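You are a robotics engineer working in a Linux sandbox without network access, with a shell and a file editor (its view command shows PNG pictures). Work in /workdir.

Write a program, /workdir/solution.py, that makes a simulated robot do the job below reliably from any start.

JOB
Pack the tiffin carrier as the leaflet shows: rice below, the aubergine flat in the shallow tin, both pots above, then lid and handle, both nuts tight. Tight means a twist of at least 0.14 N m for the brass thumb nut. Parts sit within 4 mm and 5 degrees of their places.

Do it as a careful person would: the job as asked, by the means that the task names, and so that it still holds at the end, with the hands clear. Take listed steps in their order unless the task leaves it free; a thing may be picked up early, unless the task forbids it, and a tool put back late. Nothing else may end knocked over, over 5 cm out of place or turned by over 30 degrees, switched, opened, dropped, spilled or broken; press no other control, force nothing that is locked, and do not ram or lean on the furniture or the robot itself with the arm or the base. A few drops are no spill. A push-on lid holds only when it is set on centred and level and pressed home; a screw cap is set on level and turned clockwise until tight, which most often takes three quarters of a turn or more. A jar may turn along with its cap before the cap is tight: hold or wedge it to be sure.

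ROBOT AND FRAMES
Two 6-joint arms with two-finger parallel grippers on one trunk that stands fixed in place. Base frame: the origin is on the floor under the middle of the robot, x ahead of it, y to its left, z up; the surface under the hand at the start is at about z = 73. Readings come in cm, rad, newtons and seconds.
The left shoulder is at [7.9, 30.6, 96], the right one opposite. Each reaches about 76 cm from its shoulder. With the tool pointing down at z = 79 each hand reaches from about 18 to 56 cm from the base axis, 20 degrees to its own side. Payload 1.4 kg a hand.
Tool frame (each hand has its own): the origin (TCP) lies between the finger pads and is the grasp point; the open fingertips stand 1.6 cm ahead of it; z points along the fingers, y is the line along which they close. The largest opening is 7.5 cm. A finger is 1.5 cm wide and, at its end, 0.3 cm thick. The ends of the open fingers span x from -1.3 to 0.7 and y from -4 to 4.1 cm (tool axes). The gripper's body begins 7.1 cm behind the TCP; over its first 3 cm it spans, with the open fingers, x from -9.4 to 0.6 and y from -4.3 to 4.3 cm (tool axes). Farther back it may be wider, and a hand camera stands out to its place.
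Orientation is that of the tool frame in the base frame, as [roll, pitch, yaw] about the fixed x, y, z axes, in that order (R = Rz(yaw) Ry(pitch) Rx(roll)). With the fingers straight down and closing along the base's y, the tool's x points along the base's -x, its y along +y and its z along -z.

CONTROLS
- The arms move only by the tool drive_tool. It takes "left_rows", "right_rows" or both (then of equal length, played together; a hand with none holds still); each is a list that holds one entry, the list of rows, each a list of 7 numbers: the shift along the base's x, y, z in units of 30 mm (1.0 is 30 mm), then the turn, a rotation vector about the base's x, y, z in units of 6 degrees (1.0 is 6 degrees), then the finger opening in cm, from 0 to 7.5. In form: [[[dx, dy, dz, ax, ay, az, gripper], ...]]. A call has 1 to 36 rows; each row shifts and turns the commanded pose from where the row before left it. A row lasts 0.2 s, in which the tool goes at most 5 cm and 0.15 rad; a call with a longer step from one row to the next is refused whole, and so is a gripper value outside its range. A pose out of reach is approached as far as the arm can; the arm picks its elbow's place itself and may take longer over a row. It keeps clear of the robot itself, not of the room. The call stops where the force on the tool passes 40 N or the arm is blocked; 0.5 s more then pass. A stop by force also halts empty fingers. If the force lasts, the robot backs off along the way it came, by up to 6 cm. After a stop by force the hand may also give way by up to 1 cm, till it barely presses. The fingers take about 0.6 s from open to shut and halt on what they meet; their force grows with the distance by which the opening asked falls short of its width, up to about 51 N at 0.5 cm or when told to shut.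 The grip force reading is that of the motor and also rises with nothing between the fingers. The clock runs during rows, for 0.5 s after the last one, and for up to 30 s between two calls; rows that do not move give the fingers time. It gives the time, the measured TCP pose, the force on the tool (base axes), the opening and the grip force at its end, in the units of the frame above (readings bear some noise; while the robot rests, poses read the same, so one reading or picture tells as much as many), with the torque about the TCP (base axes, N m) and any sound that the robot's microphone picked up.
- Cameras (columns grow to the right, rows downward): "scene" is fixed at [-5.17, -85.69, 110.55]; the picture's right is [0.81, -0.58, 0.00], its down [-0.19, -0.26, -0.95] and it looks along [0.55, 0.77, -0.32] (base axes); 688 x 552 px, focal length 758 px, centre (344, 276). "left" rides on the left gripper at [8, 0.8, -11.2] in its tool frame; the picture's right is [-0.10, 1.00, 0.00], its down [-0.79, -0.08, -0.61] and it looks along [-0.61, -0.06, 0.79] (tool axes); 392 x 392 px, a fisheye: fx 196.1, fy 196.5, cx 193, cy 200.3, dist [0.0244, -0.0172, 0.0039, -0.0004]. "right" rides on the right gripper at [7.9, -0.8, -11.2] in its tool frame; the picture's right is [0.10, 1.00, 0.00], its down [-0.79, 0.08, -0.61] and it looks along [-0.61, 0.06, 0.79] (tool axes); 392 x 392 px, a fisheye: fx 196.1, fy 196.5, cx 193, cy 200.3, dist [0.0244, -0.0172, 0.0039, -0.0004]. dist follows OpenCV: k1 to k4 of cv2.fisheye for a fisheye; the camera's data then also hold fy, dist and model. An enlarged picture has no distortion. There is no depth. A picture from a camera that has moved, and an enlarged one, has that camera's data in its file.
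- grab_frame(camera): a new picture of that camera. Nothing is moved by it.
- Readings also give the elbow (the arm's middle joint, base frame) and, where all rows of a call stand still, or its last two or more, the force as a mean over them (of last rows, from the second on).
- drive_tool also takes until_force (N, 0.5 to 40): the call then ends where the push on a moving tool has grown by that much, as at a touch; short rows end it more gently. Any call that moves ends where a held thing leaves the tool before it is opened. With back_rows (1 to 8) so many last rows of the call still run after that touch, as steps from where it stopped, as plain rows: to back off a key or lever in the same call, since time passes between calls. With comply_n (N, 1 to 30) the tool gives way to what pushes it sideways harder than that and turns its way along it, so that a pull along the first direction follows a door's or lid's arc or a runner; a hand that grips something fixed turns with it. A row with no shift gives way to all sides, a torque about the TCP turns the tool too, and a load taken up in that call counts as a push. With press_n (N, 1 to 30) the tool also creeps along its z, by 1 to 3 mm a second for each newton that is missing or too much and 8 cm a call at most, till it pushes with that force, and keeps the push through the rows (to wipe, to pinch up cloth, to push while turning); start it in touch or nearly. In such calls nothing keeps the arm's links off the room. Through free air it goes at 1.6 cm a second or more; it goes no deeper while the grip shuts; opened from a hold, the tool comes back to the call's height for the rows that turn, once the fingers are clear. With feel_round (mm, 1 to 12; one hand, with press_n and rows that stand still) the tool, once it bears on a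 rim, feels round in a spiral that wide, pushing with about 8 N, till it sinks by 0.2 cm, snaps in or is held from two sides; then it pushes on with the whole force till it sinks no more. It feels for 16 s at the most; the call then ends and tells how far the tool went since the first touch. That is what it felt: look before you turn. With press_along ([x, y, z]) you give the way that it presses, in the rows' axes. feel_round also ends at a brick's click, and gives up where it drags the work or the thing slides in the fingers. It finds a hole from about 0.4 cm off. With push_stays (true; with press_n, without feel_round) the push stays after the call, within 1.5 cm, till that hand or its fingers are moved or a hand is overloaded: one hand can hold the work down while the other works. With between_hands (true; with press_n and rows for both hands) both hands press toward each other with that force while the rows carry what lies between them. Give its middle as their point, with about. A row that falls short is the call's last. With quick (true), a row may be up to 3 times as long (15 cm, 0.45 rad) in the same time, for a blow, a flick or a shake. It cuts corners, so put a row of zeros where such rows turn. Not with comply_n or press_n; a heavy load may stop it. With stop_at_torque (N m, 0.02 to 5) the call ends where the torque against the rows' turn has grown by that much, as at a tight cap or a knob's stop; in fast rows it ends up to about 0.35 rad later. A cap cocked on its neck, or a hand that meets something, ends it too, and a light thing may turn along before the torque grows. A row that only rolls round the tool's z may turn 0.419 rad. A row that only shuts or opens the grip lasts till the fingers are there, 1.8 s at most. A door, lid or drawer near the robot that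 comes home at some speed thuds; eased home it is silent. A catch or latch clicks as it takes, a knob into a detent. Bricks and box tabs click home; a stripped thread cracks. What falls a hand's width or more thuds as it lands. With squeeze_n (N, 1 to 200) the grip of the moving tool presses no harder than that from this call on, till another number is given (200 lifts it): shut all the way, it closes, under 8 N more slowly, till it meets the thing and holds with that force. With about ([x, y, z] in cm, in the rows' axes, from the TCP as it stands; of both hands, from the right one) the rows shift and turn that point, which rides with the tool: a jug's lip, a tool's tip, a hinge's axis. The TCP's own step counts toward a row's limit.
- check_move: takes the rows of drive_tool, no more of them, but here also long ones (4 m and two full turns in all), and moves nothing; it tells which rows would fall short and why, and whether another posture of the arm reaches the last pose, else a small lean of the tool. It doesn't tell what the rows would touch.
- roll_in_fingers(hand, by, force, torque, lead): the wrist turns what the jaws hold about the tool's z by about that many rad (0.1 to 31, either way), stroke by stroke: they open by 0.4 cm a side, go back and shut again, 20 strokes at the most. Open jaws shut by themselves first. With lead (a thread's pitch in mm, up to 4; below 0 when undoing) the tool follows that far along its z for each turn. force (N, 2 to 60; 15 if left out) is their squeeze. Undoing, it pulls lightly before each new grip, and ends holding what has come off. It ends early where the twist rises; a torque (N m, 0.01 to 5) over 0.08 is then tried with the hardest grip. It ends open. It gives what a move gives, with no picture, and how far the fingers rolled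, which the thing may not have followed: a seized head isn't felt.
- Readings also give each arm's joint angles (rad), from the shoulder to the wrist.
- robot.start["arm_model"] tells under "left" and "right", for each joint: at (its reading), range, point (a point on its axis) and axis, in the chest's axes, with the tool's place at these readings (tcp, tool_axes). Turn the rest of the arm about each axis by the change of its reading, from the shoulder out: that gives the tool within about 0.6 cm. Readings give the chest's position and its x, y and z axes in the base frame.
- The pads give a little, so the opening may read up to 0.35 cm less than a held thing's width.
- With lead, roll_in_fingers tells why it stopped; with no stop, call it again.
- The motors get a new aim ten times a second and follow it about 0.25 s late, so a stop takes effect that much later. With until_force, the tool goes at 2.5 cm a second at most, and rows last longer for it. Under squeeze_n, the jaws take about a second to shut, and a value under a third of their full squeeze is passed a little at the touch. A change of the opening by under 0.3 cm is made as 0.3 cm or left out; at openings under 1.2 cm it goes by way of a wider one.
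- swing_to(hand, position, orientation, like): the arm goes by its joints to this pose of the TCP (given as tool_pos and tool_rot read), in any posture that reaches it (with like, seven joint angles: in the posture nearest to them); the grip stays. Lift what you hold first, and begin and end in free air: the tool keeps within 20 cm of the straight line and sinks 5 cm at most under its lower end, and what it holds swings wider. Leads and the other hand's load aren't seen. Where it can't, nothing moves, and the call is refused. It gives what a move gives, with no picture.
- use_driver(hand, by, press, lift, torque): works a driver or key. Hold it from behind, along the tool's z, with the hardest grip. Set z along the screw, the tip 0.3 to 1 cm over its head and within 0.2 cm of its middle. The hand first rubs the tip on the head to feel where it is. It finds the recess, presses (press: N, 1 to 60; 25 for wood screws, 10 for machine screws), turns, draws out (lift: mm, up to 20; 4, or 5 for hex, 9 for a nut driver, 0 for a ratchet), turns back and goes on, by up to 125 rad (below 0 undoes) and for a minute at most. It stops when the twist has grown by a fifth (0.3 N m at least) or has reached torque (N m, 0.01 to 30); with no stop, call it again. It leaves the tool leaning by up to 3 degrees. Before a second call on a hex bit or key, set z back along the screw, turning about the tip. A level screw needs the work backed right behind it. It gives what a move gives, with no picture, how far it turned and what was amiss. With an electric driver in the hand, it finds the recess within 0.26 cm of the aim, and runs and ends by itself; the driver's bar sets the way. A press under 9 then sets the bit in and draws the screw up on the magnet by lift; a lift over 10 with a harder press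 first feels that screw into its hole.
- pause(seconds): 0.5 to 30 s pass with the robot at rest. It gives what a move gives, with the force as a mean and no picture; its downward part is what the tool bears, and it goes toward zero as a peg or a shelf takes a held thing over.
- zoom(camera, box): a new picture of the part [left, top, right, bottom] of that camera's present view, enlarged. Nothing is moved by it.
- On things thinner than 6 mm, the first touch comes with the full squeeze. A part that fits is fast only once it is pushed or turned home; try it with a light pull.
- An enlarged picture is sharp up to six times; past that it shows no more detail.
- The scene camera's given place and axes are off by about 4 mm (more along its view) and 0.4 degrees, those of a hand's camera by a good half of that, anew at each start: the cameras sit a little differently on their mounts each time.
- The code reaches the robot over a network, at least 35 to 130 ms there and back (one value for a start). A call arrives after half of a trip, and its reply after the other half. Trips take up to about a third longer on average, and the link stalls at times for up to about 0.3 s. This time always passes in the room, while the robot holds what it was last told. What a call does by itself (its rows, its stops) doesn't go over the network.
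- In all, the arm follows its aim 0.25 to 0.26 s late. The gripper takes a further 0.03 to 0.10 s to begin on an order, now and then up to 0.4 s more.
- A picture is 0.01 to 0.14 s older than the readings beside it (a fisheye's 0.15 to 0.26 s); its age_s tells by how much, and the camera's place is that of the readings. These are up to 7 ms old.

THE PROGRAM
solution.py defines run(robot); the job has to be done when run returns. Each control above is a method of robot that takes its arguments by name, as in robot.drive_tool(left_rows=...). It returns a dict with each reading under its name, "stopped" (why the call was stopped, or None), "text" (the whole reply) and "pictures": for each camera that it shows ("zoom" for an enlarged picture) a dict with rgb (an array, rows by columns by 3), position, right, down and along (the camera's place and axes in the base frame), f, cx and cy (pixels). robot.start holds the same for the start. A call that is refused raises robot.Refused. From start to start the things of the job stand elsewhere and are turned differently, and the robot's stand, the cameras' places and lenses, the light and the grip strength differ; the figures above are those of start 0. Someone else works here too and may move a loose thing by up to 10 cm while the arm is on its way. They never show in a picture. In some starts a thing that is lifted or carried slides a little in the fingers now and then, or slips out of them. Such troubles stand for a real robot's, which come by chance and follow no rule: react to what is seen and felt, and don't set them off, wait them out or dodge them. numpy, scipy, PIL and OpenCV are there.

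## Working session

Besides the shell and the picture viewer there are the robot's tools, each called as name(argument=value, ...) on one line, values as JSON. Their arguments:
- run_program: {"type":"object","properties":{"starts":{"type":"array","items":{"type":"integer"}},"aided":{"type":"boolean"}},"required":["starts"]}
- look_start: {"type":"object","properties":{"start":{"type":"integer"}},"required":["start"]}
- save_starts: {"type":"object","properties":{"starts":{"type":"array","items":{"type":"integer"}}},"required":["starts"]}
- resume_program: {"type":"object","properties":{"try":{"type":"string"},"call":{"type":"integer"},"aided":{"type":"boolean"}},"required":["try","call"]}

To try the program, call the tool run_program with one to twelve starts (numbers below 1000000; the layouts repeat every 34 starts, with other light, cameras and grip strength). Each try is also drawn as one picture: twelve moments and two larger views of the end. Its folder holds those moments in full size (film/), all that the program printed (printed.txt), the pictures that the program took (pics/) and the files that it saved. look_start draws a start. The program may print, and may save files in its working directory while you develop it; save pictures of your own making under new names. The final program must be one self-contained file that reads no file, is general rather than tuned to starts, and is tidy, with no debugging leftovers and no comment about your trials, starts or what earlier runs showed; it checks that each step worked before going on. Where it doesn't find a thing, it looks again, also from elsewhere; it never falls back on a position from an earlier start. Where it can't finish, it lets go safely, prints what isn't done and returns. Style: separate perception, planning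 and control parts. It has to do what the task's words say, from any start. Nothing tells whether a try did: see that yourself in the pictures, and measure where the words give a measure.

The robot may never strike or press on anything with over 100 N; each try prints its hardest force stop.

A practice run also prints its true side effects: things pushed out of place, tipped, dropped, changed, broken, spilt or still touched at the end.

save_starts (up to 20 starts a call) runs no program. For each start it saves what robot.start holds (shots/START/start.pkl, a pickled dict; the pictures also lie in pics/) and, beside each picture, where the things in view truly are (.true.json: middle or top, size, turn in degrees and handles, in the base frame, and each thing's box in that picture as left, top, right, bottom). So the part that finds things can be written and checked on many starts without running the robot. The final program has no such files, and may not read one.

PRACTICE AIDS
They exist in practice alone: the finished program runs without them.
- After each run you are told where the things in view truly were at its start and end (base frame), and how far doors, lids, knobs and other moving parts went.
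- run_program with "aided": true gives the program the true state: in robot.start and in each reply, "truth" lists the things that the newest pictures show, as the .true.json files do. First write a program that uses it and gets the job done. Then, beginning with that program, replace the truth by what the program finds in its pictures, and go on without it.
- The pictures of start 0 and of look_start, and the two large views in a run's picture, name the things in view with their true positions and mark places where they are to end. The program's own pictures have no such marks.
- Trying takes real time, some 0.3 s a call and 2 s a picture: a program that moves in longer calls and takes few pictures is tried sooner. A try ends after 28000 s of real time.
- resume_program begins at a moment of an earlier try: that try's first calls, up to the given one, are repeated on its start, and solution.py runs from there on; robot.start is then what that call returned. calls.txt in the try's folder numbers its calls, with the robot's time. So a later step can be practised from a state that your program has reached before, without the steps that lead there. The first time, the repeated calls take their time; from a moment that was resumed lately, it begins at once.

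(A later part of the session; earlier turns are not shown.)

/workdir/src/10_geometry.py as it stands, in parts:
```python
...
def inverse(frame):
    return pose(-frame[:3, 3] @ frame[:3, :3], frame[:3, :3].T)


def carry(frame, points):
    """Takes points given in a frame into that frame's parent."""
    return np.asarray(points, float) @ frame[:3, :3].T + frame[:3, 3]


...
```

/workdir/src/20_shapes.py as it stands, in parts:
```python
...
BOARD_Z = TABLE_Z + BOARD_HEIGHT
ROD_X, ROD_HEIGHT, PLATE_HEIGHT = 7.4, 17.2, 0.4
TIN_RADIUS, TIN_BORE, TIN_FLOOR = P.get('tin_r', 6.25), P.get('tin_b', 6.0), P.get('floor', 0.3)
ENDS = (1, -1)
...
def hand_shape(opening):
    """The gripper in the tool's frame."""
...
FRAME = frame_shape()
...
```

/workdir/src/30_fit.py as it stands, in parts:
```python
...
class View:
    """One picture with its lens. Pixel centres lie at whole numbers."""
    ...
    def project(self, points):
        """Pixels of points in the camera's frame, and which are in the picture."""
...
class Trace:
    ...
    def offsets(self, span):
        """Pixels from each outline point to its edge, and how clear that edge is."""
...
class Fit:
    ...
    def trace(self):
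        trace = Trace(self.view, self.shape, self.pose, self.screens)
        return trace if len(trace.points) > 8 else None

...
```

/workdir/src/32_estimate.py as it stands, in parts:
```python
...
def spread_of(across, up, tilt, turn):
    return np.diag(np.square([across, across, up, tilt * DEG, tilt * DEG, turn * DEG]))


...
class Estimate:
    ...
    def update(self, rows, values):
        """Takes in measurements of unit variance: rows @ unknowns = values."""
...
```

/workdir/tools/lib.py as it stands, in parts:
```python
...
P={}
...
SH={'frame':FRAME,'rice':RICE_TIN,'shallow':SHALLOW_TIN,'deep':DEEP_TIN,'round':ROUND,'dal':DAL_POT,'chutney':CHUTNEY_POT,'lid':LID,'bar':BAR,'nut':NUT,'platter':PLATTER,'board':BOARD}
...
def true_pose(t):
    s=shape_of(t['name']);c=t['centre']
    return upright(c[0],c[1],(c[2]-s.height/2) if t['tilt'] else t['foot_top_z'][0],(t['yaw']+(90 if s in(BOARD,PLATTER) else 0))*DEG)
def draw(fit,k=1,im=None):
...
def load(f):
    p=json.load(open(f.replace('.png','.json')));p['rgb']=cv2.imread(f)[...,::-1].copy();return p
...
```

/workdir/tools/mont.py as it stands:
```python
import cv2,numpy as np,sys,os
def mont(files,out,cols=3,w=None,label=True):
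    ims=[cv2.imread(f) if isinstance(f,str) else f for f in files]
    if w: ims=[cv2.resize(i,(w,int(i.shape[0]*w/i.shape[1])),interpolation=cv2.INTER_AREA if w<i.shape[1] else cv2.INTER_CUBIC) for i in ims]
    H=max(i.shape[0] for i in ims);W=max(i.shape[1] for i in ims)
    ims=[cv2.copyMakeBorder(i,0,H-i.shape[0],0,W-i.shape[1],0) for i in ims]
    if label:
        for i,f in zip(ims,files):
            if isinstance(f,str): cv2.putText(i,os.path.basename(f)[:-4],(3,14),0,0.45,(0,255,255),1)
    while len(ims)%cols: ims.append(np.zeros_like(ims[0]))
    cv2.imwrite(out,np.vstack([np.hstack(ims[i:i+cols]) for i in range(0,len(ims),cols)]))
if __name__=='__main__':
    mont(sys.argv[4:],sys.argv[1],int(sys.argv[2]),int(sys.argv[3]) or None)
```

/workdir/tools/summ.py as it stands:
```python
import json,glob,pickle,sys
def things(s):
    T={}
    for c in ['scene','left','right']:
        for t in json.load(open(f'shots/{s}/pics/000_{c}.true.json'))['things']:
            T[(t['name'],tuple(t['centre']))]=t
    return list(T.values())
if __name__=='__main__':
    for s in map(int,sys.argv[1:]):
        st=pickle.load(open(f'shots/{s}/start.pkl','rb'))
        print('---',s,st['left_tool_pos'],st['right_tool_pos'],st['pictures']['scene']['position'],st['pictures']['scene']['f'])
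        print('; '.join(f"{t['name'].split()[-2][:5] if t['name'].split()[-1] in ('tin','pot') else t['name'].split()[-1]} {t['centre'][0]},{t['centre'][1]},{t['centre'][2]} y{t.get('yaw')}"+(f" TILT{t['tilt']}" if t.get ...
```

View /workdir/pics/m.jpg

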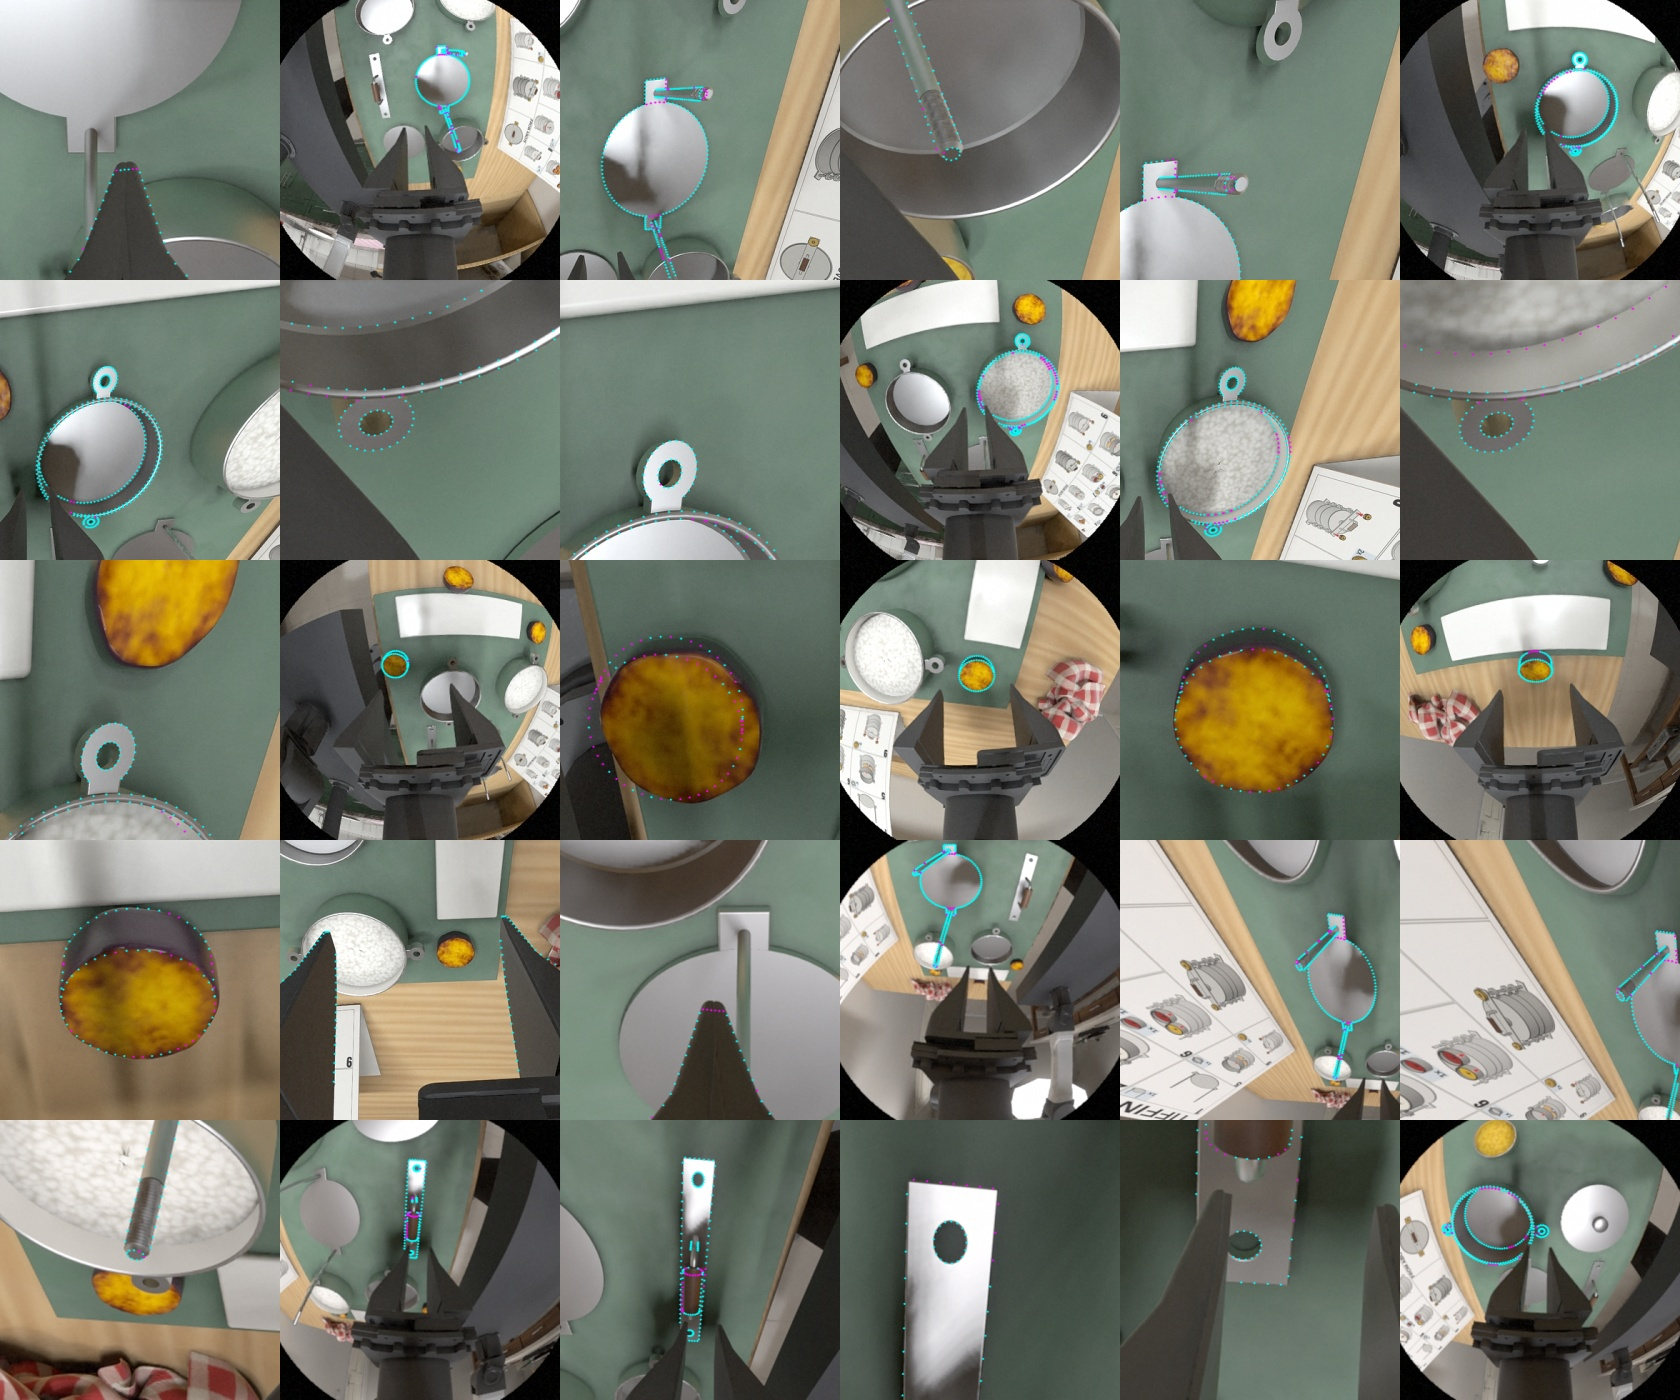

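```bash
cd /workdir; sed -i 's/^ROD_X, ROD_HEIGHT, PLATE_HEIGHT = 7.4, 17.2, 0.4/ROD_X, ROD_HEIGHT, PLATE_HEIGHT = P.get("rod_x", 7.4), 17.2, P.get("plate_h", 0.4)/' src/20_shapes.py
cat > tools/tune.py <<'E'
from lib import *
import lib
from summ import things
D=pickle.load(open('fits.pkl','rb'));src=open('src/20_shapes.py').read()
NM={'frame':'FRAME','rice':'RICE_TIN','shallow':'SHALLOW_TIN','deep':'DEEP_TIN','round':'ROUND','dal':'DAL_POT','chutney':'CHUTNEY_POT','lid':'LID','bar':'BAR','nut':'NUT'}
T=things(0)
for n,key,near in[(7,'deep',0),(8,'frame',0),(10,'nut',-35.5),(11,'lid',0),(13,'chutney',0)]:
    p=load('runs/003_start0/pics/%03d_zoom.png'%n);v=View(p);t=[t for t in T if key in t['name'] and(not near or t['centre'][1]==near)][0]
    f=Fit(v,SH[key],inverse(v.reading)@true_pose(t),spread_of(.5,.5,.4 if not t['tilt'] else 15,.5));D+=[(p,1.0,key,f.pose,None)]*2
def run(keys,params):
    if keys=='hand':items=[[View(p,g),k,po,x] for p,g,k,po,x in D if not isinstance(k,str) and p.get('model')!='fisheye']+[[View(p,g),k,po,x] for p,g,k,po,x in D if not isinstance(k,str) and p.get('model')=='fisheye'][::3]
    else:items=[[View(p,g),k,po,[(hand_shape(x[0]),x[1],.1)] if x else []] for p,g,k,po,x in D if k in keys and p.get('model')!='fisheye']
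    def score(keep=False):
        ns=dict(vars(lib));exec(src,ns);q=[]
        for it in items:
            v,k,po,x=it
            f=Fit(v,ns['hand_shape'](k),x,spread_of(.17,.17,.25,.25)) if keys=='hand' else Fit(v,ns[NM[k]],po,spread_of(.1,.1,.6,.6),x)
            tr=f.trace()
            if tr:d,w=tr.offsets(3);q.append(np.mean(w*np.exp(-.5*(d/1.)**2))-(.004*f.surprise if keys=='hand' else 0))
            if keep:it[2]=f.pose
        return np.mean(q)
    score(True)
    for name,vals in params.items():
        s=[]
        for x in vals:P[name]=x;s.append(score())
        P[name]=vals[int(np.argmax(s))];score(True);print(name,P[name],dict(zip(vals,np.round(s,3).tolist())),flush=True)
if sys.argv[1]=='a':
    run(['frame'],dict(tip_r=[.18,.22,.26,.3],rod_x=[7.3,7.35,7.4,7.45],rod_h=[17.1,17.2,17.35],plate_r=[6.5,6.55,6.6],tab_w=[1,1.1,1.2],tab_l=[8.5,8.6],rod_r=[.27,.3,.33],thr_r=[.27,.3,.33],plate_h=[.3,.4,.5]))
    run(['bar'],dict(bar_l=[8.5,8.55,8.6],bar_w=[1.15,1.2],bar_h=[.38,.42,.45,.5],grip_z=[4.1,4.2,4.3],grip_r=[.7,.75,.8,.85],grip_l=[1.6,1.8,2,2.2],post=[2.8,3,3.2,3.4]))
    run(['nut'],dict(nut_0=[.4,.5,.6,.7],nut_t=[1.45,1.55,1.6],nut_b=[.28,.31,.34,.37],col_r=[.5,.6,.7]))
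    run(['lid'],dict(knob_r=[1.2,1.25,1.3,1.35],knob_z=[2.2,2.3,2.4,2.5,2.6]))
    run(['dal','chutney'],dict(pot_b=[2.5,2.55,2.6,2.65],pot_f=[2,2.2,2.4,2.6],pot_0=[0,.15,.3]))
else:
    run(['shallow','deep'],dict(ear_z=[.2,.3,.4,.5,.6],ear_r=[.9,.95,1],ear_b=[.38,.41,.44],tin_r=[6.2,6.25,6.3],tin_b=[5.95,6,6.05,6.1],floor_r=[5.85,5.9,5.95,5.99],floor=[.2,.3,.4],rod_x=[7.35,7.4,7.45]))
    run(['rice'],dict(rice=[2.6,2.8,3,3.2,3.4]))
    run('hand',dict(fz=[1.5,1.6,1.7],ff0=[.2,.3,.4,.5],ft0=[.18,.22,.26],fb0=[-.5,-.65,-.8,-.95],ft1=[.4,.45,.5],fb1=[-1.7,-1.9,-2.1],ft2=[.66,.72,.8],fb2=[-2.65,-2.85,-3.05],ft3=[1.5,1.65,1.8],fb3=[-3.8,-4,-4.2]))
E
(timeout 550 python3 tools/tune.py a > /tmp/ta 2>&1 &  timeout 550 python3 tools/tune.py b > /tmp/tb 2>&1; wait); cat /tmp/ta /tmp/tb
```

```text
tip_r 0.18 {0.18: 0.785, 0.22: 0.768, 0.26: 0.747, 0.3: 0.769}
rod_x 7.4 {7.3: 0.766, 7.35: 0.782, 7.4: 0.789, 7.45: 0.785}
rod_h 17.1 {17.1: 0.795, 17.2: 0.79, 17.35: 0.788}
plate_r 6.6 {6.5: 0.731, 6.55: 0.763, 6.6: 0.798}
tab_w 1.2 {1: 0.78, 1.1: 0.799, 1.2: 0.807}
tab_l 8.5 {8.5: 0.815, 8.6: 0.808}
rod_r 0.3 {0.27: 0.743, 0.3: 0.819, 0.33: 0.702}
thr_r 0.3 {0.27: 0.762, 0.3: 0.818, 0.33: 0.722}
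plate_h 0.5 {0.3: 0.818, 0.4: 0.819, 0.5: 0.82}
bar_l 8.6 {8.5: 0.572, 8.55: 0.599, 8.6: 0.624}
bar_w 1.2 {1.15: 0.561, 1.2: 0.635}
bar_h 0.45 {0.38: 0.522, 0.42: 0.611, 0.45: 0.639, 0.5: 0.539}
grip_z 4.2 {4.1: 0.644, 4.2: 0.645, 4.3: 0.644}
grip_r 0.75 {0.7: 0.659, 0.75: 0.66, 0.8: 0.649, 0.85: 0.627}
grip_l 1.8 {1.6: 0.633, 1.8: 0.668, 2: 0.659, 2.2: 0.636}
post 2.8 {2.8: 0.67, 3: 0.67, 3.2: 0.658, 3.4: 0.653}
nut_0 0.5 {0.4: 0.386, 0.5: 0.41, 0.6: 0.393, 0.7: 0.37}
nut_t 1.45 {1.45: 0.423, 1.55: 0.406, 1.6: 0.389}
nut_b 0.31 {0.28: 0.398, 0.31: 0.417, 0.34: 0.416, 0.37: 0.364}
col_r 0.5 {0.5: 0.417, 0.6: 0.41, 0.7: 0.409}
knob_r 1.3 {1.2: 0.687, 1.25: 0.726, 1.3: 0.838, 1.35: 0.786}
knob_z 2.4 {2.2: 0.723, 2.3: 0.767, 2.4: 0.841, 2.5: 0.839, 2.6: 0.793}
pot_b 2.6 {2.5: 0.466, 2.55: 0.485, 2.6: 0.515, 2.65: 0.509}
pot_f 2 {2: 0.538, 2.2: 0.514, 2.4: 0.52, 2.6: 0.493}
pot_0 0 {0: 0.542, 0.15: 0.534, 0.3: 0.532}
ear_z 0.4 {0.2: 0.653, 0.3: 0.708, 0.4: 0.752, 0.5: 0.743, 0.6: 0.684}
ear_r 0.95 {0.9: 0.625, 0.95: 0.747, 1: 0.664}
ear_b 0.41 {0.38: 0.732, 0.41: 0.778, 0.44: 0.691}
tin_r 6.25 {6.2: 0.773, 6.25: 0.776, 6.3: 0.742}
tin_b 6 {5.95: 0.776, 6: 0.777, 6.05: 0.768, 6.1: 0.73}
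floor_r 5.95 {5.85: 0.766, 5.9: 0.765, 5.95: 0.784, 5.99: 0.782}
floor 0.3 {0.2: 0.77, 0.3: 0.782, 0.4: 0.777}
rod_x 7.4 {7.35: 0.74, 7.4: 0.786, 7.45: 0.734}
rice 3 {2.6: 0.773, 2.8: 0.771, 3: 0.798, 3.2: 0.789, 3.4: 0.777}
fz 1.6 {1.5: 0.729, 1.6: 0.733, 1.7: 0.705}
ff0 0.4 {0.2: 0.638, 0.3: 0.678, 0.4: 0.733, 0.5: 0.714}
ft0 0.22 {0.18: 0.691, 0.22: 0.733, 0.26: 0.719}
fb0 -0.65 {-0.5: 0.729, -0.65: 0.733, -0.8: 0.728, -0.95: 0.72}
ft1 0.5 {0.4: 0.647, 0.45: 0.733, 0.5: 0.736}
fb1 -1.9 {-1.7: 0.718, -1.9: 0.736, -2.1: 0.726}
ft2 0.72 {0.66: 0.706, 0.72: 0.736, 0.8: 0.673}
fb2 -2.85 {-2.65: 0.72, -2.85: 0.736, -3.05: 0.714}
ft3 1.5 {1.5: 0.756, 1.65: 0.736, 1.8: 0.702}
fb3 -4 {-3.8: 0.751, -4: 0.756, -4.2: 0.741}
```

```bash
cd /workdir; cat > /tmp/a.py <<'E'
import sys;sys.path.insert(0,'/workdir/tools')
from lib import *
P.update(tab_w=1.2,tip_r=.18);exec(open('src/20_shapes.py').read())
D=pickle.load(open('fits.pkl','rb'));ims=[]
for p,g,k,po,x in D:
    if k=='frame' and p.get('model')!='fisheye':
        v=View(p,g);f=Fit(v,FRAME,po,spread_of(.1,.1,.6,.6),[(hand_shape(x[0]),x[1],.1)])
        for e in ENDS:
            c=carry(f.pose,(e*7.4,0,17.2));u,ok=v.project(c);s=np.linalg.norm(v.project(c+[.3,0,0])[0]-u)
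            if ok and s>8:
                im=draw(f,4);r=int(s*4*4);im=cv2.getRectSubPix(im,(2*r,2*r),tuple((u*4).tolist()));ims.append(cv2.resize(im,(260,260)))
ims=ims[:12]
for n in(9,10,11):ims.append(cv2.resize(cv2.imread('runs/003_start0/pics/%03d_zoom.png'%n),None,fx=.75,fy=.75))
mont(ims[:12],'/tmp/m1.png',6);mont(ims[12:],'/tmp/m2.png',3);mont(['/tmp/m1.png','/tmp/m2.png'],'pics/m.jpg',1,label=False)
E
python3 /tmp/a.py
```

```text
(no output)
```

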